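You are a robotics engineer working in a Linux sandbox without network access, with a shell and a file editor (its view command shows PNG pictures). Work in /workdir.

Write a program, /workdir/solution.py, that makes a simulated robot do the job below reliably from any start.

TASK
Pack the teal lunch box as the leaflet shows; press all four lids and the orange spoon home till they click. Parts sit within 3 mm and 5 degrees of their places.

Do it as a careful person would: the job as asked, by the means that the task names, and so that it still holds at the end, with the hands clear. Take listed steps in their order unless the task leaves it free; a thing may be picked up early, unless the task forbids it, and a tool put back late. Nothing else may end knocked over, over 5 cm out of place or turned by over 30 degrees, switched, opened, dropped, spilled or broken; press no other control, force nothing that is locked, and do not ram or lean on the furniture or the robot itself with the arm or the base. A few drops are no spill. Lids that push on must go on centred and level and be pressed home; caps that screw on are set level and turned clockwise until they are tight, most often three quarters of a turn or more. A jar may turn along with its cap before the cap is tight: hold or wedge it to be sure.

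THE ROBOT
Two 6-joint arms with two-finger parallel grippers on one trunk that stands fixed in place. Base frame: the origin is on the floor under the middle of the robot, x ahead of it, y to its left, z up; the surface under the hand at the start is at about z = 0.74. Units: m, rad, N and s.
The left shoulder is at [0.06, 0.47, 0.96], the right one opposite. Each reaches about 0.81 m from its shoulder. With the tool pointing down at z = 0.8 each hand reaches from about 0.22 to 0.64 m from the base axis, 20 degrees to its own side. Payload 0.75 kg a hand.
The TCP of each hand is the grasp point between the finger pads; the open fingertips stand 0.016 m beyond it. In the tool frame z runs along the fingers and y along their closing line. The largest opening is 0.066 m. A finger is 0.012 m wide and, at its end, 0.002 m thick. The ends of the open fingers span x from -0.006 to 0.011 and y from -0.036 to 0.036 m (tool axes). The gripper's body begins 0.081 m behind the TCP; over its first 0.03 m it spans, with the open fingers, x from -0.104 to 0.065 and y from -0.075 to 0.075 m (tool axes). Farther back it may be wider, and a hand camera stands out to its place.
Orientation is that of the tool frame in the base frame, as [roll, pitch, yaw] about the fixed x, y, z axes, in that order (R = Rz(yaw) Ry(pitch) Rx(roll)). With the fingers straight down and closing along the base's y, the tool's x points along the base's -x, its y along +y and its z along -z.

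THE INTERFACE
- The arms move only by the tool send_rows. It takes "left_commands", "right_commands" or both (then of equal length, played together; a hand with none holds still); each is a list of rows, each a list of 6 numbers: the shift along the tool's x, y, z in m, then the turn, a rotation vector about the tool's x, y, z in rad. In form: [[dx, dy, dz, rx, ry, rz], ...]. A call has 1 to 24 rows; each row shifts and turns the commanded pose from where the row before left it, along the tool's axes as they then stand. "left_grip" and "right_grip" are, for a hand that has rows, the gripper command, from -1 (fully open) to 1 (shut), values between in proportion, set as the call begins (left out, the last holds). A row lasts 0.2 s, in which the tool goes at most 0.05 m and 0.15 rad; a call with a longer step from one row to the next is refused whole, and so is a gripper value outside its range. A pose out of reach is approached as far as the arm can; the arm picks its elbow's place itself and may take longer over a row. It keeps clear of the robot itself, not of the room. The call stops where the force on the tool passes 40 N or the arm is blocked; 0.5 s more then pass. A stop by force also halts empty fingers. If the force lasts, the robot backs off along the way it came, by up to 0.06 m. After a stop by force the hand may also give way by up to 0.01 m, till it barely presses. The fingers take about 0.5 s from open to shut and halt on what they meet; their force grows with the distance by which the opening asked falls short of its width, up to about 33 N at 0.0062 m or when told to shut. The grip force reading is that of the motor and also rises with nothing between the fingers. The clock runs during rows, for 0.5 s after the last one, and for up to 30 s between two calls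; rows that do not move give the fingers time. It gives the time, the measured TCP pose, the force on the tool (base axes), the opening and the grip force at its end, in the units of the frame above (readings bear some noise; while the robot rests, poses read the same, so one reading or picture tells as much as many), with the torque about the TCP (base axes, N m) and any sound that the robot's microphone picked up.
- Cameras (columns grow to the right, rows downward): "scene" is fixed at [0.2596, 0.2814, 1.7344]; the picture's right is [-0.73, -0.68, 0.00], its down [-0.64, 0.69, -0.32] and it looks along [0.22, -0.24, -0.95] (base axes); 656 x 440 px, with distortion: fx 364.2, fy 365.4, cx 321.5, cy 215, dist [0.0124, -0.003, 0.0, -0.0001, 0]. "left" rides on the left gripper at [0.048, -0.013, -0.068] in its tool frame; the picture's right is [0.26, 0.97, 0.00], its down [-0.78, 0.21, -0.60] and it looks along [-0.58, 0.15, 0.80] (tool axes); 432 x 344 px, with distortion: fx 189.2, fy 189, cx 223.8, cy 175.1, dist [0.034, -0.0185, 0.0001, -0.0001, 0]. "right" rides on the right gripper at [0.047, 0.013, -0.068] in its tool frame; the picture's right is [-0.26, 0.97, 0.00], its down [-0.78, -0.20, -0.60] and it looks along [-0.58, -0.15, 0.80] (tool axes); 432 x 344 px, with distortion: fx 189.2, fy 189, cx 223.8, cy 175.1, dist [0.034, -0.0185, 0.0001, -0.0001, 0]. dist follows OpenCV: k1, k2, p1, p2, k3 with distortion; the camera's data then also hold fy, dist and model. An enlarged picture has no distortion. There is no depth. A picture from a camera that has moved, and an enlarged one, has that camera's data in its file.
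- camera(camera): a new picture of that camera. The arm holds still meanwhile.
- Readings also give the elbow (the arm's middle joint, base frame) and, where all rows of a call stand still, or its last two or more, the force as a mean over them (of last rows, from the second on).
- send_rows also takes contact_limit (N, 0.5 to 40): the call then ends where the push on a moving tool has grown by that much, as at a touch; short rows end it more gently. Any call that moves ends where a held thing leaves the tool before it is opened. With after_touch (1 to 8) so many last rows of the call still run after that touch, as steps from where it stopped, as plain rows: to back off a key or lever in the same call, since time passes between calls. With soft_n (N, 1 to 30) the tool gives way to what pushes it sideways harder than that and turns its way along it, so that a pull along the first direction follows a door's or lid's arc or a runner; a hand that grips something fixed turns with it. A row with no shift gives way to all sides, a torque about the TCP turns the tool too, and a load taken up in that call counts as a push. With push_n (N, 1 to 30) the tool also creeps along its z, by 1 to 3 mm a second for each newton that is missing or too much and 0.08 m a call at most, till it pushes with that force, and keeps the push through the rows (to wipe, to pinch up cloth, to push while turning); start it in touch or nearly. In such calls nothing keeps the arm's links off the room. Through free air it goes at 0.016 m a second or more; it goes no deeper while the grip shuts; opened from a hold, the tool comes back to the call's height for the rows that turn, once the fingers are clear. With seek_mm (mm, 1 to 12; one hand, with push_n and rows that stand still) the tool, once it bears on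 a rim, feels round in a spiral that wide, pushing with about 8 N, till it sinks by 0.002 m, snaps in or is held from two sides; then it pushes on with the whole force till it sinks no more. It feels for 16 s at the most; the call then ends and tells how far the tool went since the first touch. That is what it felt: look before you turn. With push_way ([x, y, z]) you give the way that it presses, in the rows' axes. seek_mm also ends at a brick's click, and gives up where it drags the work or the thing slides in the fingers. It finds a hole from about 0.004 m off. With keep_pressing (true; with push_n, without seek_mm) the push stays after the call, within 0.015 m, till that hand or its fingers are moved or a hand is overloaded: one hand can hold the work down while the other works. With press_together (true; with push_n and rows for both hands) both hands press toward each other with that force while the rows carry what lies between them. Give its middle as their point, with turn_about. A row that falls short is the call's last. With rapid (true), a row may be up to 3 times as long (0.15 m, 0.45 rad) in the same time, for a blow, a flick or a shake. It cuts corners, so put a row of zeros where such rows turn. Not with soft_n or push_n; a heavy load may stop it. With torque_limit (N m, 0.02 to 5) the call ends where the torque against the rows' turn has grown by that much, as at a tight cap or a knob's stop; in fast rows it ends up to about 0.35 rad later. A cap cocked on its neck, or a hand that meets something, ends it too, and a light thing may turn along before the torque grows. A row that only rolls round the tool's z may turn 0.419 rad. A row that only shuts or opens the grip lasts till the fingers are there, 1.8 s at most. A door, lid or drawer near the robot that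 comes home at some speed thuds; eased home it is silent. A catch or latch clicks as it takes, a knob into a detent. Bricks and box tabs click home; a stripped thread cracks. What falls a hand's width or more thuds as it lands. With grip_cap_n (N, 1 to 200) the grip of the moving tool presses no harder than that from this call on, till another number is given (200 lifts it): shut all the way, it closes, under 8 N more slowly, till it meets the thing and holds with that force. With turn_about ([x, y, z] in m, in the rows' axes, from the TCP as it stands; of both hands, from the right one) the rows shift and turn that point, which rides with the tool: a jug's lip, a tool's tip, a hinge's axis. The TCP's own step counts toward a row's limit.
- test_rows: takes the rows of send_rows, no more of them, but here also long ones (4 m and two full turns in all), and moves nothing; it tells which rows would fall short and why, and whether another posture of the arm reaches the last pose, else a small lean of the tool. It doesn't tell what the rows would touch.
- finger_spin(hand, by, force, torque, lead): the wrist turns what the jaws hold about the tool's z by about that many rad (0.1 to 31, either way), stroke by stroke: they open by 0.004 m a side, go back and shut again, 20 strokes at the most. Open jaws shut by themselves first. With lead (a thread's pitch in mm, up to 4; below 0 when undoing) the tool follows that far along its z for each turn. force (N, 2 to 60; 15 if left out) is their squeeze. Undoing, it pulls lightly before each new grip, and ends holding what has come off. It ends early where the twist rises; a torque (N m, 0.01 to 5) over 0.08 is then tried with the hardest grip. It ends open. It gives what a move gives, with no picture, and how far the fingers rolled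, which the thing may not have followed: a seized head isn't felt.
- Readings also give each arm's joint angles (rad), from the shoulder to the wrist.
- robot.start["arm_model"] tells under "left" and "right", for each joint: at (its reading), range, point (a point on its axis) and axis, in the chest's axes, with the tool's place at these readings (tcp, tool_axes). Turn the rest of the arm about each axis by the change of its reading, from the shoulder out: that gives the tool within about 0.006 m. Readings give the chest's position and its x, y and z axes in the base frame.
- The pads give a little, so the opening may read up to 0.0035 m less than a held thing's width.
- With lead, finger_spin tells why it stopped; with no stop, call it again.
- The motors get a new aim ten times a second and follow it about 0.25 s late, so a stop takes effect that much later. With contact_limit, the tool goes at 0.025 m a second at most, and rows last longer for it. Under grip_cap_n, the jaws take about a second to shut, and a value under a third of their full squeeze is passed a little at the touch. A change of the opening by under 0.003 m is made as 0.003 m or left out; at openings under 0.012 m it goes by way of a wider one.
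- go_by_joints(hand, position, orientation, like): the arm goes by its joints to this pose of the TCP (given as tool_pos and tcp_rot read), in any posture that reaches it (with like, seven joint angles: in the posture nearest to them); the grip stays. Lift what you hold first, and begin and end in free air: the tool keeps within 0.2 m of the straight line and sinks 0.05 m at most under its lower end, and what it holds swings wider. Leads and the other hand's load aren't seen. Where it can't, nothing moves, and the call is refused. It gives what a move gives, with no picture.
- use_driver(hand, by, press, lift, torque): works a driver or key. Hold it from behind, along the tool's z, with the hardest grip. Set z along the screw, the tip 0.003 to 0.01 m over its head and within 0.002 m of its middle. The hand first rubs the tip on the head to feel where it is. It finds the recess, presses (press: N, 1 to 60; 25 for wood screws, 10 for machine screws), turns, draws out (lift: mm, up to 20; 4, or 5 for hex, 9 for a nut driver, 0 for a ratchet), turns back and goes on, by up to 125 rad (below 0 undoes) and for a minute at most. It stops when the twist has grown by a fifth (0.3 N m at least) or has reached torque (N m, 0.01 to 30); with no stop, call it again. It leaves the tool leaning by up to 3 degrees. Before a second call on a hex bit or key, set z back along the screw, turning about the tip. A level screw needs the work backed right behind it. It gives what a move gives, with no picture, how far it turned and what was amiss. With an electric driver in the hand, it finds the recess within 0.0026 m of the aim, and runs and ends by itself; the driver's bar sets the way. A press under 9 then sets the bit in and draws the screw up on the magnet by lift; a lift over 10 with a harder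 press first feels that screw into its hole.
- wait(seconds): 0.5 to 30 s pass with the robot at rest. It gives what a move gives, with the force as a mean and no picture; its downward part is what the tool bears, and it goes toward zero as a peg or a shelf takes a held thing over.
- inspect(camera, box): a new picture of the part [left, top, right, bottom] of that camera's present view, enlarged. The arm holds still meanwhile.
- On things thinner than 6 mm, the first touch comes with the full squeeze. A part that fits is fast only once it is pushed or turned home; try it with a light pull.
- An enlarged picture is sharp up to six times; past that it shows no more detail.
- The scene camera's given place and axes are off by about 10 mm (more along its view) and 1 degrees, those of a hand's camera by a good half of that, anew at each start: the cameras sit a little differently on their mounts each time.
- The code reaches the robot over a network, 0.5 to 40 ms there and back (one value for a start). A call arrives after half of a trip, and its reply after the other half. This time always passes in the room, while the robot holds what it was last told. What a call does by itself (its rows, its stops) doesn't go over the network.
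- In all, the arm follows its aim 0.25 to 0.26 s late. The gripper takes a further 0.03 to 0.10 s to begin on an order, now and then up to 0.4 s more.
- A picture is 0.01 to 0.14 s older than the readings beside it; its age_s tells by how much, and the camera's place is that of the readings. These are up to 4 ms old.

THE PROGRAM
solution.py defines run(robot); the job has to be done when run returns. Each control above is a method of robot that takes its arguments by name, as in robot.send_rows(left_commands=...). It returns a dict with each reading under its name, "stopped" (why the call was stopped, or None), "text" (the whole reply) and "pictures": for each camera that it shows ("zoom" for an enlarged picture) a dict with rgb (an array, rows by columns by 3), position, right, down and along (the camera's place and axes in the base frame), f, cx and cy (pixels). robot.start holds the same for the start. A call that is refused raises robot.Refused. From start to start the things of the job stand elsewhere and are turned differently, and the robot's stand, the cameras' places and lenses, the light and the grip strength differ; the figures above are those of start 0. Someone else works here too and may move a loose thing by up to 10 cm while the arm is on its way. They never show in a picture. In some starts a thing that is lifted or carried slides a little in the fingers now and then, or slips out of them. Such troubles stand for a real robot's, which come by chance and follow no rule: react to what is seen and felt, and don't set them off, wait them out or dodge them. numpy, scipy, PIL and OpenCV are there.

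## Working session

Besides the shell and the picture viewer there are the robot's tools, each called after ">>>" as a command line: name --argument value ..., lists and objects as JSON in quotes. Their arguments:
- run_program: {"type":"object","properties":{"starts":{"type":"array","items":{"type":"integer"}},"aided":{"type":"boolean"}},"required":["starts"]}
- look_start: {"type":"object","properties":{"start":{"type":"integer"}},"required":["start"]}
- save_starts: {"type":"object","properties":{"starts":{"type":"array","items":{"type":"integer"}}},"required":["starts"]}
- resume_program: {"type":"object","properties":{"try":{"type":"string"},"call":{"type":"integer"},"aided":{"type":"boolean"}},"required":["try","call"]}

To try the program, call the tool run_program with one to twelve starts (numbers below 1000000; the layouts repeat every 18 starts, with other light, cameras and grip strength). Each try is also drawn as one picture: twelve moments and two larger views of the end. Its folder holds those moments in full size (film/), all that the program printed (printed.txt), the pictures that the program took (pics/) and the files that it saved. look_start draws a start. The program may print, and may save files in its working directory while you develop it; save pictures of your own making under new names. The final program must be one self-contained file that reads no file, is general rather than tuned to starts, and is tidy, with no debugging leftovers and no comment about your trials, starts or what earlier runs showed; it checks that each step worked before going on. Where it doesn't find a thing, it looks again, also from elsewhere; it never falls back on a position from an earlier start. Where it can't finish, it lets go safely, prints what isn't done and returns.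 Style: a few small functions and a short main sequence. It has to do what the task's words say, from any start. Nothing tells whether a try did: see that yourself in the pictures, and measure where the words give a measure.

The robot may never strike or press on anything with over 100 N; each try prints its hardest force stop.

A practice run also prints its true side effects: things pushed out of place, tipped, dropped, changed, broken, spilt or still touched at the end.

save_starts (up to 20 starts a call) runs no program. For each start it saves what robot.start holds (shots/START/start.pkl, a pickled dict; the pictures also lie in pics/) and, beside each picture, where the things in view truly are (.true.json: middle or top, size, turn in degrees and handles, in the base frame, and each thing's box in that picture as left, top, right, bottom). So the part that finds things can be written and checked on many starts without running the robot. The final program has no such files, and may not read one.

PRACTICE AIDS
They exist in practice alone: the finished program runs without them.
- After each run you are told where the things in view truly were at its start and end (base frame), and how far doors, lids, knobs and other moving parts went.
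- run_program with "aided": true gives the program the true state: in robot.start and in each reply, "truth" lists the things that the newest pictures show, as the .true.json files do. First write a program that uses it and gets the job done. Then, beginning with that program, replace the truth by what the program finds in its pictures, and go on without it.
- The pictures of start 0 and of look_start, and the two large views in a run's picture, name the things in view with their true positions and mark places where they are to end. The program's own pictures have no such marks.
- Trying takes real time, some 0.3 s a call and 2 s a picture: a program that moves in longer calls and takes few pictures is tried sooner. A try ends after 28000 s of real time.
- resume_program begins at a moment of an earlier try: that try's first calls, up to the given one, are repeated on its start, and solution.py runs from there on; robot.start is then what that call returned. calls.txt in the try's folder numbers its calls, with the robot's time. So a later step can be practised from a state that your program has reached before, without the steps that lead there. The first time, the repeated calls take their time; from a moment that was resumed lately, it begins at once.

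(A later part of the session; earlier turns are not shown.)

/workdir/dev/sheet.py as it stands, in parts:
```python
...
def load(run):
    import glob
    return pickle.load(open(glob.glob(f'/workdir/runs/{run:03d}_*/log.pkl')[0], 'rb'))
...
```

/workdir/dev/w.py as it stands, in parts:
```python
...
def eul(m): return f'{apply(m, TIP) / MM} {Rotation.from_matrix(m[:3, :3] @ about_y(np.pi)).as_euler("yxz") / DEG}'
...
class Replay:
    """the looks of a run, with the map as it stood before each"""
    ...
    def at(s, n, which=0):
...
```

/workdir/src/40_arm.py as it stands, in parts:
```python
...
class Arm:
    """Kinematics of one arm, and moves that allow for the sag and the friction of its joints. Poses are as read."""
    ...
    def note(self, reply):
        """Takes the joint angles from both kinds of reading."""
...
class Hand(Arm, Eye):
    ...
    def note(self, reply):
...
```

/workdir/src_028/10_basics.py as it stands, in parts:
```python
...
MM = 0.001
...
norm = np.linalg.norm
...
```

```bash
cd /workdir; cat src/30_vision.py; cat dev/rec.py dev/none.py mk tr judge
```

```text
# ---------------------------------------------------------------- fitting shapes to pictures

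HUES = {  # each colour's range, as a stretch in the plane of warmth and greenness
    "green": (0.2 + 0.55j, 0.95 + 0.68j), "red": (0.85 - 0.28j, 2.1 - 0.4j), "yellow": (1.35 + 0.45j, 2.6 + 0.95j),
    "orange": (1.35 + 0.14j, 2.6 + 0.3j), "wood": (0.6 + 0.08j, 1.1 + 0.15j), "foil": (0.02j, 0.3 + 0.05j),
}
FOIL_GRAIN = 2 * MM  # how ragged the edge of crumpled foil looks
DETAILS = "any", "lit"  # the colours of faint edges, which are looked for only once the rest fits
CHANCE = np.random.default_rng(0)

Outline = namedtuple("Outline", "body piece points normals grain")


def likeness(rgb, colour):
    """A measure that is higher by one or more on a thing of this colour than beside it."""
    red, green, blue = np.moveaxis(np.log(rgb + 8), -1, 0)
    if colour in ("bright", "lit"):
        return 8 * green
    if colour == "dark":
        return -3 * np.maximum(red, np.maximum(green, blue))
    if colour == "teal":
        return 4.5 * np.minimum(green - red, 0.6)
    if colour == "blue":
        return 5 * np.minimum(blue - green, 0.4)
    if colour == "cream":
        return 2.5 * red + 5 * np.minimum(red - blue, 0.45)
    start, end = HUES[colour]
    hue = red - blue + 1j * (green - (red + blue) / 2) - start
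    return -2 * np.log(np.abs(hue - (hue / (end - start)).real.clip(0, 1) * (end - start)) + 0.15)


class Picture:
    """An undistorted picture and the frame of the camera that took it."""

    def __init__(self, data, camera):
        self.rgb = cv2.GaussianBlur(data["rgb"].astype(np.float32), (0, 0), 0.7)
        self.f, self.centre, self.camera = data["f"], np.array([data["cx"], data["cy"]]), camera
        self.size = np.array(self.rgb.shape[1::-1])
        self.maps = {}

    def project(self, points):
        local = apply(inv(self.camera.pose), points)
        depth = np.maximum(local[..., 2], 5 * MM)
        return local[..., :2] / depth[..., None] * self.f + self.centre, depth

    def contains(self, pixels):
        return ((pixels > 3) & (pixels < self.size - 4)).all(-1)

    def likeness(self, colour, x, y):
        if colour not in self.maps:
            self.maps[colour] = likeness(self.rgb, colour).astype(np.float32).ravel()
        column, row = (np.clip(value + 0.5, 0, size - 1).astype(np.int32) for value, size in zip((x, y), self.size))
        return self.maps[colour].take(row * self.size[0] + column)


def outline(picture, body, piece, spacing):
    """Points along a piece's outline, in the body's frame, with their outward normals in the picture."""
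    place = body.pose
    points = piece.cut(apply(inv(picture.camera.pose) @ place, piece.points)[:, 2] - 25 * MM)
    if len(points) < 3:
        return Outline(body, piece, points[:0], points[:0, :2], 1)
    pixels, depth = picture.project(apply(place, points))
    first = piece.corners(pixels)
    second = np.roll(first, -1)
    steps = pixels[second] - pixels[first]
    lengths = norm(steps, axis=1).clip(1e-9, 3000)
    lengths *= np.sqrt(50 / lengths).clip(0.5, 1)  # a long edge tells little more than a short one
    ends = np.cumsum(lengths)
    along = np.arange(spacing / 2, ends[-1], spacing)
    side = np.searchsorted(ends, along)
    a, b, share = first[side], second[side], 1 - (ends[side] - along) / lengths[side]
    share = (share * depth[a] / (share * depth[a] + (1 - share) * depth[b]))[:, None]
    normals = steps[side][:, ::-1] * (1, -1) / norm(steps[side], axis=1)[:, None]
    grain = max(1, FOIL_GRAIN * picture.f / depth.mean()) if piece.colour == "foil" else 1
    samples = (1 - share) * points[a] + share * points[b]
    keep = samples[:, 2] > piece.floor
    if piece.colour in ("bright", "lit"):  # a top is brighter than its wall where that is in sight, and elsewhere may be lit
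        rays, ways = samples - apply(inv(place), picture.camera.pose[:3, 3]), points[b] - points[a]
        keep = (np.cross(ways, rays)[:, 2] < -0.1 * norm(ways, axis=1) * norm(rays, axis=1)) == (piece.colour == "bright")
    return Outline(body, piece, samples[keep], normals[keep], grain)


def trace(picture, bodies, scene, fine=False, spacing=5, crop=True):
    """The outlines of bodies, as far as the scene leaves them in sight."""
    lines = [outline(picture, body, piece, spacing) for body in bodies for piece in body.pieces
             if piece.colour and (fine or piece.colour not in DETAILS)]
    world = np.vstack([np.zeros((0, 3))] + [apply(line.body.pose, line.points) for line in lines])
    seen = picture.contains(picture.project(world)[0]) | (not crop)
    owners = np.array([id(line.body) for line in lines for _ in line.points])
    for body in scene:
        back = inv(body.pose)
        eye, local = apply(back, picture.camera.pose[:3, 3]), apply(back, world)
        for piece in body.pieces:
            if piece.planes is not None:
                seen[seen] = ~piece.hides(eye, local[seen], owners[seen] != id(body))
    keeps = np.split(seen, np.cumsum([len(line.points) for line in lines]))
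    return [line._replace(points=line.points[keep], normals=line.normals[keep]) for line, keep in zip(lines, keeps) if keep.any()]


def tint(picture, body):
    """How much the inside of a body's outline speaks for or against it by its colour, from about -1 to 1."""
    piece = body.pieces[-1]
    x, y = picture.project(apply(body.pose, 0.7 * piece.points + 0.3 * piece.middle))[0].T
    return picture.likeness(piece.colour, x, y).mean() - 2.5 if piece.colour in HUES else 0


def contrast(picture, lines, shifts, margin, count):
    """For each shift of the lines, the share of about count of their points that lie within margin of a fitting edge."""
    back = inv(picture.camera.pose)
    every = max(1, sum(len(line.points) for line in lines) // count)
    total, used, first = np.zeros(len(shifts)), 0, 0
    for line in lines:
        points, normals = line.points[first::every], line.normals[first::every].astype(np.float32)
        first = (first - len(line.points)) % every
        local = apply(back @ line.body.pose, points).astype(np.float32)
        x, y, z = (a[:, None] + b for a, b in zip((shifts @ back[:3, :3].T).astype(np.float32).T, local.T))
        scale = np.float32(picture.f) / np.maximum(z, 0.02)
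        x, y = x * scale + np.float32(picture.centre[0]), y * scale + np.float32(picture.centre[1])
        dx, dy = normals.T * np.float32(margin * line.grain)
        inside, outside = (picture.likeness(line.piece.colour, x + k * dx, y + k * dy) for k in (-1, 1))
        total, used = total + np.clip(inside - outside, -0.3, 1).sum(1), used + len(points)
    return total / max(used, 1)


def best_shifts(sights, shifts, margin, usual=np.inf):
    """The shifts that lay lines best on pictures, with their scores, best first. A sight is a picture, lines and a sign."""
    def score(width, count):
        sizes = [np.sqrt(sum(len(line.points) for line in lines)) for _, lines, _ in sights]
        return sum(size * contrast(picture, lines, sign * shifts, width, count + 2 * len(lines))
                   for size, (picture, lines, sign) in zip(sizes, sights)) / max(sum(sizes), 1) - 0.03 * (norm(shifts, axis=1) / usual) ** 2
    shifts = shifts[np.argsort(-score(margin, 12))[:60 + len(shifts) // 30]]
    scores = (score(margin, 130) + 0.3 * score(margin / 2, 130)) / 1.3
    order = np.argsort(-scores)
    return shifts[order], scores[order]


def find_edges(picture, line, reach):
    """For each point of a line, how many pixels outside it the three likeliest edges lie, and how clear they are (0 to 1)."""
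    pixels, normals = picture.project(apply(line.body.pose, line.points))[0], line.normals * line.grain
    steps = np.arange(-reach - 3.5, reach + 3.6, 0.5)
    ray = pixels[:, None] + steps[:, None] * normals[:, None]
    profile = sum(cv2.remap(picture.rgb, (ray + aside * normals[:, None, ::-1] * (1, -1)).astype(np.float32), None,
                            cv2.INTER_LINEAR, borderMode=cv2.BORDER_REPLICATE) for aside in (-1.5, 0, 1.5)) / 3
    slope = norm(profile[:, 8:-4] - profile[:, 4:-8], axis=2) / (profile[:, 6:-6].max(2) + 40)
    fall = np.ones_like(slope)
    if line.piece.colour != "any":
        like = likeness(profile, line.piece.colour)
        fall = np.clip(like[:, 2:-10] - like[:, 10:-2], 0, 1)
        if line.piece.colour == "foil":
            slope = np.maximum(like[:, 4:-8] - like[:, 8:-4], 0) / 6
    low, top, high, fall = slope[:, :-2], slope[:, 1:-1], slope[:, 2:], fall[:, 1:-1]
    clarity = np.minimum(top / 0.1, 1) * np.clip(2 * fall - 0.3, 0, 1)
    clarity *= (top >= low) & (top > high) & (clarity > 0.3)
    shifts = steps[7:-7] + 0.25 * np.clip((high - low) / np.maximum(2 * top - low - high, 1e-6), -1, 1)
    best = np.argsort(-clarity * np.sqrt(top) * np.exp(-0.5 * (steps[7:-7] / reach) ** 2))[:, :3]
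    return np.take_along_axis(shifts, best, 1), np.take_along_axis(clarity, best, 1)


def sensitivity(picture, line):
    """By how many pixels a line's points move outward as they shift and turn about the origin."""
    world, normals = apply(line.body.pose, line.points), line.normals / line.grain
    pixels, depth = picture.project(world)
    slope = np.c_[normals * picture.f, -((pixels - picture.centre) * normals).sum(1)] / depth[:, None]
    slope = slope @ picture.camera.pose[:3, :3].T
    return np.c_[slope, np.cross(world, slope)]


def lever(frame):
    """The shift and turn about the origin that a small step of a frame amounts to."""
    axes = frame.parent.pose[:3, :3] if frame.parent else np.eye(3)
    return np.block([[axes, np.cross(frame.pose[:3, 3], axes, axis=0)], [np.zeros((3, 3)), axes]])


@dataclass
class Match:
    """How an outline agrees with pictures: the hits among the count of its main points, and the same with its details."""
    hits: int = 0
    count: int = 0
    all_hits: int = 0
    all_count: int = 0

    def __add__(self, other):
        return Match(*np.add(astuple(self), astuple(other)))

    @property
    def share(self):
        return max(self.hits / (self.count + 4), 0.9 * self.all_hits / (self.all_count + 4))

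    @property
    def merit(self):
        return 1.5 * self.all_hits - 0.5 * self.all_count


def total(matches, bodies):
    return sum((matches[body] for body in bodies if body in matches), Match())


class Guess:
    """Frames that may be moved, each with how far off its present pose may be. Steps count in these spreads."""

    def __init__(self, spreads):
        self.frames, self.spreads = list(spreads), np.array(list(spreads.values()))
        self.poses = self.present()

    def offsets(self):
        steps = [offset(first, frame.local) for first, frame in zip(self.poses, self.frames)]
        return (steps / np.maximum(self.spreads, 1e-9) * (self.spreads > 0)).ravel()

    def slopes(self, sights):
        """By how many pixels the points of lines in pictures move outward with each step."""
        levers = [lever(frame) * spreads for frame, spreads in zip(self.frames, self.spreads)]
        return np.vstack([sensitivity(picture, line) @ np.hstack([
            ((frame in line.body.chain()) - (frame in picture.camera.chain())) * matrix
            for frame, matrix in zip(self.frames, levers)]) for picture, line in sights])

    def move(self, steps):
        for frame, step in zip(self.frames, steps.reshape(-1, 6) * self.spreads):
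            frame.local = moved(frame.local, step)

    def present(self):
        return [frame.local for frame in self.frames]

    def restore(self, poses):
        for frame, local in zip(self.frames, poses):
            frame.local = local

    def undo(self):
        self.restore(self.poses)


def surprise(offsets):
    """How many points on edges it takes to make such offsets believable. Large ones do happen, as when a thing slips."""
    return 8 * np.log1p(offsets ** 2 / 4).sum(-1)


def settle(slopes, edges, clarity, offsets, trials, scales):
    """Draws each trial step toward the edges that are near it. Gives the best one, and its stiffness."""
    for scale in scales:
        misses = edges - (trials @ slopes.T)[..., None]
        weights = clarity / (1 + (misses / scale) ** 2) ** 2 / max(1, scale) ** 2
        weights *= weights == weights.max(-1, keepdims=True)
        springs = 1.5 / (1 + (offsets + trials) ** 2 / 4)
        stiffness = (slopes.T * weights.sum(-1)[:, None]) @ slopes + springs[:, None] * np.eye(len(offsets))
        pull = (weights * misses).sum(-1) @ slopes - springs * (offsets + trials)
        trials = trials + np.linalg.solve(stiffness, pull[..., None])[..., 0]
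    gains = (clarity / (1 + (edges - (trials @ slopes.T)[..., None]) ** 2)).max(-1).sum(-1)
    best = (gains - surprise(offsets + trials)).argmax()
    return trials[best], stiffness[best]


def search(slopes, edges, clarity, offsets, scales, leaps):
    """The step that lays most points on edges. In a leap, points that lie on none are tried on those around them."""
    step, stiffness = settle(slopes, edges, clarity, offsets, np.zeros((1, len(offsets))), scales)
    for _ in range(leaps):
        misses = edges - (slopes @ step)[:, None]
        ways = np.linalg.solve(stiffness, slopes.T).T
        play = (ways * slopes).sum(1, keepdims=True) + 0.001
        odds = np.cumsum(clarity * np.sqrt(play.clip(max=4)) * ((np.abs(misses) < 1.3) * clarity == 0).all(1, keepdims=True))
        rows, which = np.unravel_index(np.searchsorted(odds, odds[-1] * CHANCE.random(24)), edges.shape)
        ways = ways[rows] / play[rows] * misses[rows, which, None]
        step, stiffness = settle(slopes, edges, clarity, offsets, step + np.vstack([0 * step, ways]), (3, 2, 1.4, 1))
    return step


def fit(pictures, bodies, scene, guess, rounds=((6, 0), (4, 0), (2, 0), (2, 0))):
    """Moves the frames of a guess till the bodies fit the pictures, and tells how well each body then matches.

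    Each round has a reach in pixels and a number of leaps.
    """
    matches = {body: Match() for body in bodies}
    for reach, leaps in rounds:
        sights = [(picture, line) for picture in pictures for line in trace(picture, bodies, scene, fine=reach <= 10)]
        if not sights:
            return matches
        edges, clarity = map(np.vstack, zip(*(find_edges(*sight, reach) for sight in sights)))
        slopes, offsets = guess.slopes(sights), guess.offsets()
        step, used = -offsets, slopes.any(0)
        step[used] = search(slopes[:, used], edges, clarity, offsets[used], min(reach, 8) * np.array([0.6, 0.4, 0.3]), leaps)
        guess.move(step)
    hits = ((np.abs(edges - (slopes @ step)[:, None]) < 1.3) & (clarity > 0)).any(1)
    for (_, line), good in zip(sights, np.split(hits, np.cumsum([len(line.points) for _, line in sights]))):
        main = line.piece.colour not in DETAILS
        matches[line.body] += Match(main * good.sum(), main * len(good), good.sum(), len(good))
    return matches


import pickle, time, os, traceback
np.set_printoptions(precision=2, suppress=True, linewidth=220)
LOG = open('log.txt', 'w'); U = spread(1, 1, 1, 1, 1, 1); TAP = None; T0 = time.time()
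import builtins
def say(*a): builtins.print(f'[{len(TAP.log)} {TAP.time:.0f} {time.time() - T0:.0f}]', *a, file=LOG, flush=True)
class Tap:
    """records every call"""
    def __init__(s, robot):
        s.r = robot; s.start = robot.start; s.Refused = robot.Refused; s.log = [('start', {}, dict(robot.start), None)]; s.tag = None; s.truth = {}; s.time = 0; s.limit = 2600; s.seen = {}; s.see(robot.start)
    def see(s, r):
        if r.get('truth'): s.truth = r['truth']; s.seen.update({x['name']: [x] for x in s.truth})
    def __getattr__(s, name):
        def f(**kw):
            if s.time > s.limit: raise TimeoutError
            r = getattr(s.r, name)(**kw); s.log.append((name, kw, r, s.tag)); s.see(r); s.time = r.get('time', s.time)
            odd = {k: v for k, v in r.items() if v is not None and ('out of reach' in k or not k.startswith(('left', 'right', 'chest'))) and 'times;' not in k and 'allow a turn' not in k and 'so far' not in k and k not in ('text', 'truth', 'pictures', 'time')}
            if odd or any(w in r.get('text', '') for w in ('click', 'thud', 'sound', 'heard')): say('   !!', odd, [l for l in r['text'].split('\n') if any(w in l for w in ('click', 'thud', 'sound', 'heard'))])
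            return r
        return f
    def save(s): pickle.dump(s.log, open('log.pkl', 'wb'))
def overlay(P, bodies, scene, k=2, reach=2, gamma=0.75):
    im = (255 * (np.clip(P.rgb, 0, 255) / 255) ** gamma).astype(np.uint8)
    im = cv2.resize(im, None, fx=k, fy=k, interpolation=cv2.INTER_CUBIC)
    for l in trace(P, bodies, scene, fine=True):
        e, c = find_edges(P, l, reach); j = (np.abs(e) + 99 * (c == 0)).argmin(1); m, c = e[np.arange(len(j)), j], c[np.arange(len(j)), j]; px = P.project(apply(l.body.pose, l.points))[0]
        for u, mm, cc in zip(px, m, c):
            col = (0, 255, 0) if cc > 0 and abs(mm) < 0.6 else (255, 255, 0) if cc > 0 and abs(mm) < 1.3 else (255, 0, 0) if cc > 0 else (255, 0, 255)
            cv2.circle(im, tuple(np.round(((u + .5) * k - .5) * 8).astype(int)), 9, col, -1, cv2.LINE_AA, 3)
    return im
def short(n): return ''.join(w[:3] for w in n.split())
def state(b):
    fr = b.kit + [f for h in (*b.hands, b.overhead) for f in (h.tool, h.camera)]
    return dict(frames=[(f.local.copy(), fr.index(f.parent) if f.parent else None, f.found) for f in fr], names=[t.name for t in b.kit], over=b.overhead.doubt,
                hands=[dict(bias=h.bias.copy(), memories=h.memories[-1:], doubt=h.doubt, q=h.q.copy(), width=h.width, load=b.kit.index(h.load) if h.load else None, arm=h.forearm.local, trim=h.trim.copy(), command=h.command.copy()) for h in b.hands])
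STATES = []
def versus(b, thing, host):
    """map and truth: thing in the host's frame"""
    def true(t):
        c = [x for x in TAP.truth if x['name'] == t.name] or getattr(TAP, 'seen', {}).get(t.name) if t is host else [x for x in TAP.truth if x['name'] == t.name]
        if not c: return None
        x = min(c, key=lambda x: norm(t.pose[:2, 3] - SHIFT[0] - x['centre'][:2])); return flat(*x['centre'], x['yaw'] * DEG)
    SHIFT = [np.zeros(2)]; h = true(host)
    if h is None: return ''
    SHIFT[0] = host.pose[:2, 3] - h[:2, 3]; a = true(thing)
    if a is None or h is None: return ''
    m = inv(h) @ a
    c = lambda t: pose((t.points.min(0) + t.points.max(0)) / 2); e = inv(host.pose @ c(host)) @ thing.pose @ c(thing)
    return f'true {m[:3, 3] / MM} yaw {yaw_of(m) / DEG:.0f} tilt {[x.get("tilt") for x in TAP.truth if x["name"] == thing.name]} map-true {(e - m)[:3, 3] / MM}'
def spy():
    g = globals(); adjust = Bench.adjust
    def adjust2(b, pictures, focus=None, loose=(), fixed=()):
        before = {h: h.tool.local for h in pictures}; n = len(TAP.log); STATES.append((n, TAP.tag, [h.side for h in pictures], focus and b.kit.index(focus), {b.kit.index(k): v for k, v in dict(loose).items()}, state(b)))
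        M = adjust(b, pictures, focus, loose, fixed)
        say('  look', *[f'{h.side[0]} {offset(before[h], h.tool.local) / U}' for h in pictures], ' '.join(f'{short(t.name)}:{m.share:.2f}/{m.count}' for t, m in M.items() if m.count > 9))
        for h, P in pictures.items():
            cv2.imwrite(f'v{n:04d}{h.side[0]}.jpg', overlay(P, b.things() + h.fingers, b.scene())[..., ::-1])
            if h.load: say('    in hand', h.load.local[:3, 3] / MM, Rotation.from_matrix(h.load.local[:3, :3]).as_euler('xyz') / DEG, ' in box', offset(np.eye(4), inv(b.box.pose) @ h.load.pose) / U, versus(b, h.load, b.box))
        return M
    Bench.adjust = adjust2
    swoop = Arm.swoop
    def swoop2(h, top, goal, spot, wrist):
        n = len(TAP.log); swoop(h, top, goal, spot, wrist); say('  swoop', len(TAP.log) - n, offset(goal @ pose(spot), h.read @ pose(spot)) / U, 'dq', (h.q[3:] - wrist) * 1000)
    tv = g['travel']
    def tv2(b, h, goal):
        r = h.reading(goal); tv(b, h, goal); say('  swoop travel', h.side[0], offset(r, h.read) / U)
    g['travel'] = tv2
    Arm.swoop = swoop2
    lower = Hand.lower
    def lower2(h, spot, *goals):
        ok = lower(h, spot, *goals); say('  lower', ok, offset(goals[-1] @ pose(spot), h.tool.pose @ pose(spot)) / U); return ok
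    Hand.lower = lower2
    press = Arm.press
    def press2(h, *a, **k):
        r = h.read; n = len(TAP.log); ok = press(h, *a, **k); say('  press', offset(r, h.read) / U, ' '.join('%.1f:%.0f%s' % ((x[2][h.side + '_tool_pos'][2] - r[2, 3]) / MM, x[2][h.side + '_force'][2], '*' * bool(x[2].get('heard'))) for x in TAP.log[n:])); return ok
    Arm.press = press2
    wr = Hand.wriggle
    def wr2(h, spot, goal, sway):
        wr(h, spot, goal, sway); say('  wriggle', offset(goal @ pose(spot), h.tool.pose @ pose(spot)) / U)
    Hand.wriggle = wr2
    slid = Bench.has_slid
    def slid2(b, h, P):
        l = h.load.local; r = slid(b, h, P)
        if r: say('SLID', offset(l, h.load.local) / U)
        return r
    Bench.has_slid = slid2
    g['print'] = lambda *a: say('TROUBLE', *a)
    cs = g['check_seat']
    def cs2(b, job):
        try: cs(b, job)
        finally: say('END', job.thing.name, np.array(job.misfit()) / U[[0, 0, 3]], 'done' * job.done, versus(b, job.thing, b.box))
    g['check_seat'] = cs2
    grip = Hand.grip
    def grip2(h, w, *a):
        grip(h, w, *a); say(f'  grip {h.side[0]} {w / MM:.1f} -> {h.width / MM:.1f}', TAP.log[-1][2][h.side + '_grip_force'])
    Hand.grip = grip2
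    def traced(name, show):
        f = g[name]
        def f2(*a, **k):
            say(name, *[x.thing.name if isinstance(x, Job) else getattr(x, 'name', getattr(x, 'side', '')) for x in a[1:]]); t = time.process_time()
            r = f(*a, **k)
            if show: say(' ', name, '->', show(r, *a), f'cpu {time.process_time() - t:.1f}')
            return r
        g[name] = f2
    def eul(m): return f'{apply(m, TIP) / MM} {Rotation.from_matrix(m[:3, :3] @ about_y(np.pi)).as_euler("yxz") / DEG}'
    for name, show in dict(seek=lambda r, *a: r, find_again=None, tamp=None, put_back=None, fetch=None, deliver=None, take_stock=None, choose_grip=lambda r, *a: (eul(r[0]), eul(r[1])[-16:]), choose_seat=lambda r, *a: (round(yaw_of(r[0]) / DEG), round(r[1] / MM, 1)),
                           choose_stand=lambda r, b, *a: (b.box.pose[:2, 3] / MM, round(yaw_of(b.box.pose) / DEG), r and (r[0].side, eul(r[1]), r[3][:2, 3] / MM, round(yaw_of(r[3]) / DEG)))).items():
        if name in g: traced(name, show)
real_run = globals().get('run')
def main(R):
    g = globals(); pk = g['pack']
    def pk2(b, job, rest): R.tag = job.thing.name; return pk(b, job, rest)
    g['pack'] = pk2
    real_run(R)
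def run(robot):
    global TAP
    TAP = Tap(robot); spy()
    try: main(TAP)
    except Exception: say(traceback.format_exc())
    finally: TAP.save(); pickle.dump(STATES, open('states.pkl', 'wb')); say('cpu', time.process_time())

#!/bin/bash
# mk dev/x.py : solution.py = sources + recorder + experiment
cd /workdir; cat src/*.py dev/rec.py "$@" > solution.py; python3 -m py_compile solution.py
#!/bin/bash
# tr RUN : troubles of each start
cd /workdir; for d in runs/$1_start*; do echo "== $(basename $d) $(tail -1 $d/log.txt | cut -d']' -f1)] $(grep -E "TROUBLE|Traceback" $d/log.txt | sed -E 's/^\[([0-9]+) [0-9]+ [0-9]+\] TROUBLE/\1/; s/the (left|right) arm was stopped: stopped in row [0-9]+ \((left|right) hand\)://; s/; the commanded.*//' | cut -c1-100 | awk -F': ' '{printf "%s|%s; ", $1, (NF>1?$NF:"")}' | sed -E 's/the (foil burrito|short divider|long divider|lunch box lid|blue ice pack|mandarin|orange spoon|[a-z]+ pot lid|[a-z]+ [a-z]+ pot) //g' | cut -c1-${2:-900})"; done
#!/usr/bin/env python3
# judge RUN...: end errors from the truth in aided logs;  judge - : from pasted "truly, at the end" lines
import sys, re, glob, pickle, numpy as np
P = {'long divider': [(0, 10.5)], 'short divider': [(6, -32.5), (38, -32.5)], 'green guacamole pot': [(-70, 45)], 'red salsa pot': [(0, 45)], 'yellow queso pot': [(70, 45)], 'green pot lid': [(-70, 45)], 'red pot lid': [(0, 45)], 'yellow pot lid': [(70, 45)],
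     'foil burrito': [(-53.2, -54.3), (-53.2, -10.8)], 'blue ice pack': [(22, -32.5)], 'mandarin': [(75.2, -32.5)], 'lunch box lid': [(0, 0)], 'orange spoon': [(20.5, -50)]}
Z = {'long divider': 767, 'short divider': 767, 'green guacamole pot': 764, 'red salsa pot': 764, 'yellow queso pot': 764, 'green pot lid': 782.3, 'red pot lid': 782.3, 'yellow pot lid': 782.3, 'foil burrito': 762, 'blue ice pack': 766, 'mandarin': 762, 'lunch box lid': 806, 'orange spoon': 807}
YAW = {'long divider': 0, 'short divider': 90, 'foil burrito': 0, 'blue ice pack': 90, 'lunch box lid': 0, 'orange spoon': 0}
def one(T, out):
    box = next((x for x in T if x['name'] == 'teal lunch box'), None)
    if not box: return
    a = np.radians(box['yaw']); R = np.array([[np.cos(a), np.sin(a)], [-np.sin(a), np.cos(a)]])
    for x in T:
        if x['name'] in P:
            p = R @ (np.array(x['centre'][:2]) - box['centre'][:2]) * 1000; k = int(np.argmin([np.hypot(*(p - q)) for q in P[x['name']]])); e = p - P[x['name']][k]
            per = 360 if x['name'] in ('orange spoon', 'long divider', 'lunch box lid') else 180
            yaw = (x['yaw'] - box['yaw'] - YAW[x['name']] + per / 2) % per - per / 2 if x['name'] in YAW else 0
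            if np.hypot(*e) < 40 or (x['name'], k) not in out: out[x['name'], k] = (e, x['centre'][2] * 1000 - Z[x['name']], yaw, x.get('tilt') or 0)
def show(tag, out):
    s = ''; bad = []
    for n in P:
        for k in range(len(P[n])):
            if (n, k) not in out: s += f' [{n}: unseen]'; continue
            e, z, yaw, t = out[n, k]; r = np.hypot(*e)
            if r > 3 or abs(z) > 1.1 or abs(yaw) > 5 or 5 < t < 175: bad.append(f'{n}{k} {e.round(1)} z{z:.0f} yaw{yaw:.0f} t{t}')
            if n in ('foil burrito', 'blue ice pack', 'mandarin') or r > 2: s += f' {n.split()[-1][:4]}({e[0]:.1f},{e[1]:.1f})={r:.1f}'
    print(tag, 'BAD ' + '; '.join(bad) if bad else 'ok', s)
if sys.argv[1] == '-':
    for i, l in enumerate(l for l in sys.stdin if 'middle' in l):
        T = [dict(name=m[0].split(': ')[-1].strip(), centre=[float(v) for v in m[1].split(',')], yaw=float(m[2])) for m in re.findall(r'([^;]*?) (?:middle )?\[([^\]]*)\], turned (\S+)', l)]; out = {}; one(T, out); show(i, out)
else:
    for run in sys.argv[1:]:
        for d in sorted(glob.glob(f'/workdir/runs/{run}*/log.pkl')):
            out = {}
            for e in pickle.load(open(d, 'rb')): one(e[2].get('truth') or [], out)
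            show(d.split('/')[-2], out)
```

```bash
cd /workdir; grep -n -E "fetch|choose_grip|choose_stand|choose_seat|grip r|TROUBLE|END" runs/033_start21/log.txt | cut -c1-220 | head -70; ls runs/033_start21 | head -20
```

```text
27:[24 35 47]   grip r 65.9 -> 66.0 0.1
35:[29 38 61] choose_stand 
36:[29 38 64]   choose_stand -> (array([533.33, 164.61]), -93, ('left', '[-112.5  -40.    48. ] [-0.  0. 90.]', array([389.33, 140.61]), -81)) cpu 2.4
56:[56 93 108] fetch long divider
57:[56 93 108] choose_grip long divider
58:[56 93 108]   choose_grip -> ('[65.    0.   32.75] [-35.   0. 180.]', '[-35.   0. 180.]') cpu 0.1
59:[57 96 110]   grip r 65.9 -> 66.0 0.0
65:[67 116 129]   grip r 20.0 -> 20.7 0.0
67:[69 119 131]   grip r 0.0 -> 1.8 32.7
69:[70 121 134] choose_seat long divider
70:[70 121 134]   choose_seat -> (0, np.float64(0.0)) cpu 0.0
74:[74 126 141] choose_seat long divider
75:[74 126 141]   choose_seat -> (0, np.float64(0.0)) cpu 0.0
90:[100 174 188]   grip r 13.0 -> 13.8 0.0
91:[103 179 192]   grip r 65.9 -> 65.8 0.1
93:[105 179 194] END long divider [1.74 0.   0.  ] done true [ 0.12 10.2  -2.  ] yaw 0 tilt [0] map-true [-1.52  1.29  0.4 ]
94:[105 179 194] choose_stand 
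95:[105 179 196]   choose_stand -> (array([391.04, 139.35]), -78, None) cpu 1.5
96:[105 179 196] fetch short divider
97:[105 179 196] choose_grip short divider
98:[105 179 196]   choose_grip -> ('[16.    0.   33.44] [-43.  -5. 180.]', '[-43.   0. 180.]') cpu 0.2
99:[106 183 198]   grip r 65.9 -> 65.8 0.0
105:[115 202 211]   grip r 20.0 -> 20.9 0.1
107:[118 205 214]   grip r 0.0 -> 1.8 33.0
109:[120 210 219] choose_seat short divider
110:[120 210 219]   choose_seat -> (180, np.float64(6.6)) cpu 0.0
114:[124 216 228] choose_seat short divider
115:[124 216 228]   choose_seat -> (180, np.float64(9.3)) cpu 0.0
128:[143 251 274]   grip r 13.0 -> 13.8 0.1
129:[146 256 277]   grip r 65.9 -> 66.0 0.2
131:[148 256 279] END short divider [1.64 0.   0.  ] done true [  5.86 -32.72  -2.  ] yaw -90 tilt [3, 0] map-true [1.58 0.97 0.4 ]
132:[148 256 279] choose_stand 
133:[148 256 280]   choose_stand -> (array([390.27, 141.31]), -79, None) cpu 1.5
134:[148 256 280] fetch short divider
135:[148 256 280] choose_grip short divider
136:[148 256 281]   choose_grip -> ('[16.    0.   32.75] [-35. -16. 180.]', '[-35.   0. 180.]') cpu 0.2
137:[149 260 283]   grip r 65.9 -> 66.0 0.1
144:[161 287 302]   grip r 20.0 -> 20.0 0.0
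146:[163 290 305]   grip r 0.0 -> 2.1 33.1
148:[166 300 319] choose_seat short divider
149:[166 300 319]   choose_seat -> (180, np.float64(3.6)) cpu 0.0
153:[170 306 328] choose_seat short divider
154:[170 306 328]   choose_seat -> (180, np.float64(3.1)) cpu 0.0
175:[205 378 407]   grip r 13.0 -> 13.8 0.1
176:[208 383 410]   grip r 65.9 -> 66.0 0.1
178:[210 383 412] END short divider [ 2.04 -0.    0.  ] done true [ 38.42 -32.94  -2.  ] yaw -90 tilt [0, 0] map-true [0.62 2.19 0.4 ]
calls.txt
film
film.png
log.pkl
log.txt
pics
printed.txt
solution.py
states.pkl
v0008s.jpg
v0011l.jpg
v0014r.jpg
v0015s.jpg
v0019l.jpg
v0022l.jpg
v0023s.jpg
v0027r.jpg
v0028l.jpg
v0029r.jpg
v0032r.jpg
```

```bash
cd /workdir; cat dev/w.py | head -120; cat dev/t6.py
```

```text
# offline helpers on top of the real sources
import sys, glob, pickle, time, json, os
sys.path.insert(0, '/workdir/dev')
from sheet import load, pic, mosaic, sheet
for f in sorted(glob.glob('/workdir/src/*.py')): exec(compile(open(f).read(), f, 'exec'))
exec(open('/workdir/dev/rec.py').read().replace("open('log.txt', 'w')", "sys.stdout").replace('def run(', 'def run_('))
def given(p): return pose(p['position'], Rotation.from_matrix(np.array([p['right'], p['down'], p['along']]).T).as_matrix())
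draw = overlay
def ms(M): return ' '.join(f'{short(b.name)}:{m.share:.2f}/{m.count}' for b, m in M.items() if m.count)
def eul(m): return f'{apply(m, TIP) / MM} {Rotation.from_matrix(m[:3, :3] @ about_y(np.pi)).as_euler("yxz") / DEG}'
def true_bench(s):
    """a bench with the map filled from the truth of a saved start"""
    class F: start = pickle.load(open(f'/workdir/shots/{s}/start.pkl', 'rb'))
    tr = json.load(open(glob.glob(f'/workdir/shots/{s}/pics/*scene.true.json')[0])); tr = tr if isinstance(tr, list) else tr.get('things', tr)
    b = Bench(F); jobs = list_jobs(b); tr = list(tr)
    for t in b.kit[:]:
        x = next(x for x in tr if x['name'] == t.name); tr.remove(x)
        t.local = flat(*x['centre'][:2], TABLE + .004 * (t is not b.box), x['yaw'] * DEG); t.found = True
    tray = b.add('tray', tray_shape(268, 'dark'), 180); tray.local = jobs[0].thing.local @ at(0, -83, -4)
    board = b.add('board', tray_shape(228, 'wood'), 180)
    pots = np.mean([j.thing.pose[:3, 3] for j in jobs[3:6]], 0); P = sorted((j.thing.pose[:2, 3] for j in jobs[3:6]), key=lambda p: p[1]); y = np.arctan2(*(P[2] - P[0])[::-1]) + np.pi
    board.local = flat(*pots[:2], TABLE, y) @ at(0, -133)
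    for t, w, i in ((tray, 268, -1), (board, 228, 1)):
        t.found = True; u = b.add('surroundings', surroundings_shape(w, i)); u.parent, u.found = t, True
    b.trays = [board, tray]
    return b, jobs
class Replay:
    """the looks of a run, with the map as it stood before each"""
    def __init__(s, run):
        s.L = pickle.load(open(f'/workdir/runs/{run}/log.pkl', 'rb')); s.S = pickle.load(open(f'/workdir/runs/{run}/states.pkl', 'rb'))
    def at(s, n, which=0):
        global TAP
        e = [x for x in s.S if x[0] == n][which]; st = e[-1]
        class F: start = s.L[0][2]
        b = Bench(F); jobs = list_jobs(b)
        for nm in st['names'][len(b.kit):]:
            if nm == 'surroundings': b.add(nm, surroundings_shape(*((228, 1) if b.kit[-1].name == 'board' else (268, -1))))
            else: b.add(nm, tray_shape(*((228, 'wood') if nm == 'board' else (268, 'dark'))), 180)
        fr = b.kit + [f for h in (*b.hands, b.overhead) for f in (h.tool, h.camera)]; b.overhead.doubt = st.get('over', 1); b.trays = [t for t in b.kit if t.name in ('board', 'tray')]
        for h, d in zip(b.hands, st['hands']):
            h.__dict__.update(d); h.load = b.kit[d['load']] if d['load'] is not None else None; h.read = h.forward(h.q); h.forearm.local = d.get('arm', h.forearm.local)
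            for f, w in zip(h.fingers, (1, -1)): f.local = pose((0, w * h.width / 2, 0))
        for f, (l, p, fo) in zip(fr, st['frames']): f.local, f.parent, f.found = l, fr[p] if p is not None else None, fo
        P = {}
        for side in e[2]:
            h = getattr(b, side.replace('scene', 'overhead')); r = [x[2] for x in s.L[:n] if x[0] == 'inspect' and x[1]['camera'] == side][-1]; P[h] = Picture(r['pictures']['zoom'], h.camera)
        class T: truth = ([x[2]['truth'] for x in s.L[:n] if x[2].get('truth')] or [[]])[-1]; log = []; time = 0
        TAP = T
        focus = b.kit[e[3]] if len(e) > 5 and e[3] is not None else None
        return b, jobs, P, focus, {b.kit[k]: v for k, v in e[-2].items()}
def views(b, P, k=2): return [overlay(p, b.things() + h.fingers, b.scene(), k) for h, p in P.items()]
def save(ims, cols=2):
    w = min(864, 1728 // cols); ims = [cv2.resize(i, (w, w * 688 // 864), interpolation=cv2.INTER_AREA) for i in ims]
    while len(ims) % cols: ims.append(ims[0] * 0)
    cv2.imwrite('/workdir/pics/a.png', np.vstack([np.hstack(ims[i:i + cols]) for i in range(0, len(ims), cols)])[..., ::-1])
def track(run, lo, hi, side, spot=TIP, frame=None):
    """the read pose after each call, against the first, in the box's axes"""
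    R = Replay(run); n = max(x[0] for x in R.S if x[0] <= lo); b = R.at(n, -1)[0]; h = getattr(b, side); A = b.box.pose[:3, :3]; first = None
    if h.load is not None and spot is TIP: spot = apply(h.load.local, h.load.middle)
    for i in range(lo - 1, hi):
        nm, kw, r, _ = R.L[i]
        if side + '_tool_pos' not in r: continue
        Arm.note(h, r); m = h.read @ pose(spot)
        if first is None: first = m; q0 = h.q
        o = offset(first, m); print(i + 1, nm[:4], len(kw.get(side + '_commands', [])), o[:3] @ A / MM, o[3:] @ A / DEG, 'dq', np.round((h.q - q0) * 1000).astype(int), 'F', np.array(r[side + '_force']) @ A, round(r[side + '_grip_width'] / MM, 1), r.get('heard') or '')
def follow(run, lo, hi, side, name, near=None):
    """the true pose of a thing in the box after each call, beside the read fingertips"""
    L = pickle.load(open(f'/workdir/runs/{run}/log.pkl', 'rb')); first = None; box = None
    for i in range(hi):
        nm, kw, r, _ = L[i]; T = r.get('truth') or []
        box = next((x for x in T if x['name'] == 'teal lunch box'), box)
        if i < lo - 1 or nm != 'send_rows': continue
        B = flat(*box['centre'][:2], TABLE, box['yaw'] * DEG); A = B[:3, :3]
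        tip = apply(pose(r[side + '_tool_pos'], Rotation.from_euler('xyz', r[side + '_tcp_rot']).as_matrix()), TIP)
        if first is None: first = tip
        c = sorted((x for x in T if x['name'] == name), key=lambda x: norm(tip[:2] - x['centre'][:2]))[:1]
        print(i + 1, len(kw.get(side + '_commands', [])), 'tip', (tip - first) @ A / MM, 'w %.1f' % (r[side + '_grip_width'] / MM), 'F', np.array(r[side + '_force']) @ A, *[f"thing {apply(inv(B), x['centre']) / MM} {x['yaw'] - box['yaw']:.0f} t{x.get('tilt')}" for x in c], 'box', box['centre'][:2])
def joints(run, lo, hi, side):
    """commanded and read joints, call by call"""
    R = Replay(run); e = max((x for x in R.S if x[0] <= lo), key=lambda x: x[0]); n = e[0]; b = R.at(n, -1)[0]; h = getattr(b, side); cmd = h.command; q0 = h.q; print('trim', (h.trim * 1000).round().astype(int).tolist(), 'q', q0)
    for i in range(n, hi):
        nm, kw, r, _ = R.L[i]
        if side + '_commands' not in kw: continue
        for row in kw[side + '_commands']: cmd = cmd @ pose(row[:3], turn(row[3:]))
        Arm.note(h, r)
        if i >= lo - 1: print(i + 1, len(kw[side + '_commands']), 'aim', np.round((h.solve(cmd) - q0) * 1000).astype(int), 'q', np.round((h.q - q0) * 1000).astype(int), 'aim-q', np.round((h.solve(cmd) - h.q) * 1000).astype(int), apply(h.read, TIP) / MM)
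from w import *
for s in map(int, sys.argv[1:] or range(18)):
    b,jobs=true_bench(s)
    for j in jobs: j.thing.attach(b.trays[j.hand is b.right])
    if norm(jobs[1].thing.pose[:3,3]-b.right.shoulder)>norm(jobs[2].thing.pose[:3,3]-b.right.shoulder): jobs[1].thing.local,jobs[2].thing.local=jobs[2].thing.local,jobs[1].thing.local
    out=[f'{s}:']
    for k,j in enumerate(jobs):
        try: loc=j.thing.local; choose_grip(b,j); j.thing.local=loc; need=False
        except Trouble: need=True
        r=choose_stand(b,jobs[k:]) if True else None
        if r: b.box.local=r[3]; out.append(f'BOX {(b.box.pose[:2,3]/MM).round()} {yaw_of(b.box.pose)/DEG:.0f}')
        try:
            g,h=choose_grip(b,j); par,loc=j.thing.parent,j.thing.local
            j.thing.parent,j.thing.local=j.hand.tool,inv(h); w,rise=choose_seat(b,j)
            e=Rotation.from_matrix(g[:3,:3]@about_y(np.pi)).as_euler("yxz")/DEG; t=j.place@w@h
            d=norm((t[:3,3]-j.hand.length*t[:3,2]-j.hand.shoulder)[:2])/MM
            if k not in (4,6,7,8): out.append(f'{short(j.thing.name)[:4]} l{-e[0]:.0f} r{e[1]:.0f} ^{rise/MM:.0f} d{d:.0f}'.replace('-0 ','0 ').replace(' r0','').replace(' ^0',''))
        except Trouble as t: out.append(f'{short(j.thing.name)} FAIL')
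        j.thing.parent,j.thing.local=j.host,j.seat
    print(*out,sep=' | ')
```

```bash
cd /workdir; ./p <<'EOF'
from w import *
for run,lo,hi in (('033_start21',160,170),):
    L=pickle.load(open(f'/workdir/runs/{run}/log.pkl','rb'))
    R=Replay(run); b=R.at(max(x[0] for x in R.S if x[0]<=lo),-1)[0]; h=b.right
    for i in range(lo-1,hi):
        nm,kw,r,_=L[i]
        if 'right_tool_pos' not in r: continue
        Arm.note(h,r)
        T=r.get('truth') or []
        w=h.read[:3,3]-h.length*h.read[:3,2]-h.shoulder
        print(i+1,nm,len(kw.get('right_commands',[])),eul(h.read),'d',round(norm(w[:2])/MM),'q',h.q,'F',r['right_force'],[(x['name'][:5],np.round(np.array(x['centre'])/MM),x['yaw'],x.get('tilt')) for x in T if x['name'] in ('short divider','lunch box lid')])
EOF
```

```text
160 send_rows 17 [ 628.71 -100.1   791.94] [-37.21 -11.64  88.87] d 584 q [ 0.43  1.1   0.73  0.63  0.93 -1.48] F [-3.0, -1.9, 0.1] [('short', array([627., -79., 767.]), -87.0, 3), ('short', array([358., 103., 767.]), -169.0, 0), ('lunch', array([ 408., -150.,  757.]), -87.0, 0)]
161 send_rows 3 [ 628.21 -100.17  790.78] [-37.18 -11.5   88.92] d 584 q [ 0.43  1.11  0.73  0.64  0.93 -1.48] F [-5.3, -2.9, 1.3] [('short', array([627., -79., 767.]), -87.0, 3), ('short', array([358., 103., 767.]), -169.0, 0), ('lunch', array([ 408., -150.,  757.]), -87.0, 0)]
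162 send_rows 2 [627.82 -99.46 781.72] [-36.91 -10.81  89.13] d 587 q [ 0.43  1.14  0.7   0.63  0.94 -1.47] F [-6.3, -3.6, 0.6] [('short', array([627., -79., 767.]), -87.0, 3), ('short', array([358., 103., 767.]), -169.0, 0), ('lunch', array([ 408., -150.,  757.]), -87.0, 0)]
163 send_rows 3 [628.7  -98.03 781.47] [-37.38 -10.87  88.65] d 586 q [ 0.43  1.14  0.7   0.64  0.94 -1.47] F [3.4, 0.9, 4.2] [('short', array([628., -78., 767.]), -87.0, 9), ('short', array([358., 103., 767.]), -169.0, 0), ('lunch', array([ 410., -150.,  757.]), -87.0, 0)]
164 send_rows 24 [ 609.32 -111.55  784.85] [-37.22   0.48  89.28] d 596 q [ 0.4   1.2   0.56  0.65  1.18 -1.35] F [-5.4, -3.0, 0.5] [('short', array([608., -92., 771.]), -87.0, 1), ('short', array([358., 103., 767.]), -169.0, 0), ('lunch', array([ 388., -156.,  757.]), -87.0, 0)]
165 send_rows 10 [ 599.6  -119.38  783.83] [-36.78   4.75  89.03] d 596 q [ 0.39  1.2   0.56  0.65  1.25 -1.31] F [8.7, 3.5, -1.2] [('short', array([ 597., -100.,  769.]), -88.0, 3), ('short', array([358., 103., 767.]), -169.0, 0), ('lunch', array([ 376., -158.,  757.]), -87.0, 0)]
166 send_rows 10 [ 601.1  -119.94  809.82] [-36.55   4.7   88.96] d 597 q [ 0.39  1.17  0.53  0.64  1.3  -1.27] F [0.4, 0.2, -2.8] [('short', array([ 599., -100.,  795.]), -88.0, 3), ('short', array([358., 103., 767.]), -169.0, 0), ('lunch', array([ 375., -159.,  757.]), -87.0, 0)]
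167 send_rows 24 [347.99  71.63 858.69] [-33.61   3.43   8.68] d 542 q [ 1.24  0.79  1.08 -0.58  1.01  1.36] F [-1.2, -1.0, 1.8] [('short', array([371.,  73., 846.]), -168.0, 0), ('short', array([358., 103., 767.]), -169.0, 0), ('lunch', array([ 375., -159.,  757.]), -87.0, 0)]
168 go_by_joints 0 [348.    71.21 858.67] [-33.59   3.34   8.62] d 542 q [ 1.24  0.79  1.08 -0.58  1.01  1.36] F [0.1, 2.1, 0.5] [('short', array([371.,  73., 846.]), -168.0, 0), ('short', array([358., 103., 767.]), -169.0, 0), ('lunch', array([ 375., -159.,  757.]), -87.0, 0)]
```

```bash
cd /workdir; ls runs/033_start21/v01[56]*; ./show 033_start21 2 157r 160r 2>/dev/null; ls pics
```

```text
runs/033_start21/v0152r.jpg
runs/033_start21/v0155r.jpg
022_start0left.png
022_start0right.png
022_start17left.png
022_start17right.png
022_start19left.png
022_start19right.png
022_start22left.png
022_start22right.png
022_start25left.png
022_start25right.png
022_start29left.png
022_start29right.png
022_start33left.png
022_start33right.png
022_start35left.png
022_start35right.png
all0.png
all1.png
b.png
b0.png
b1.png
b2.png
b3.png
leaf.png
```

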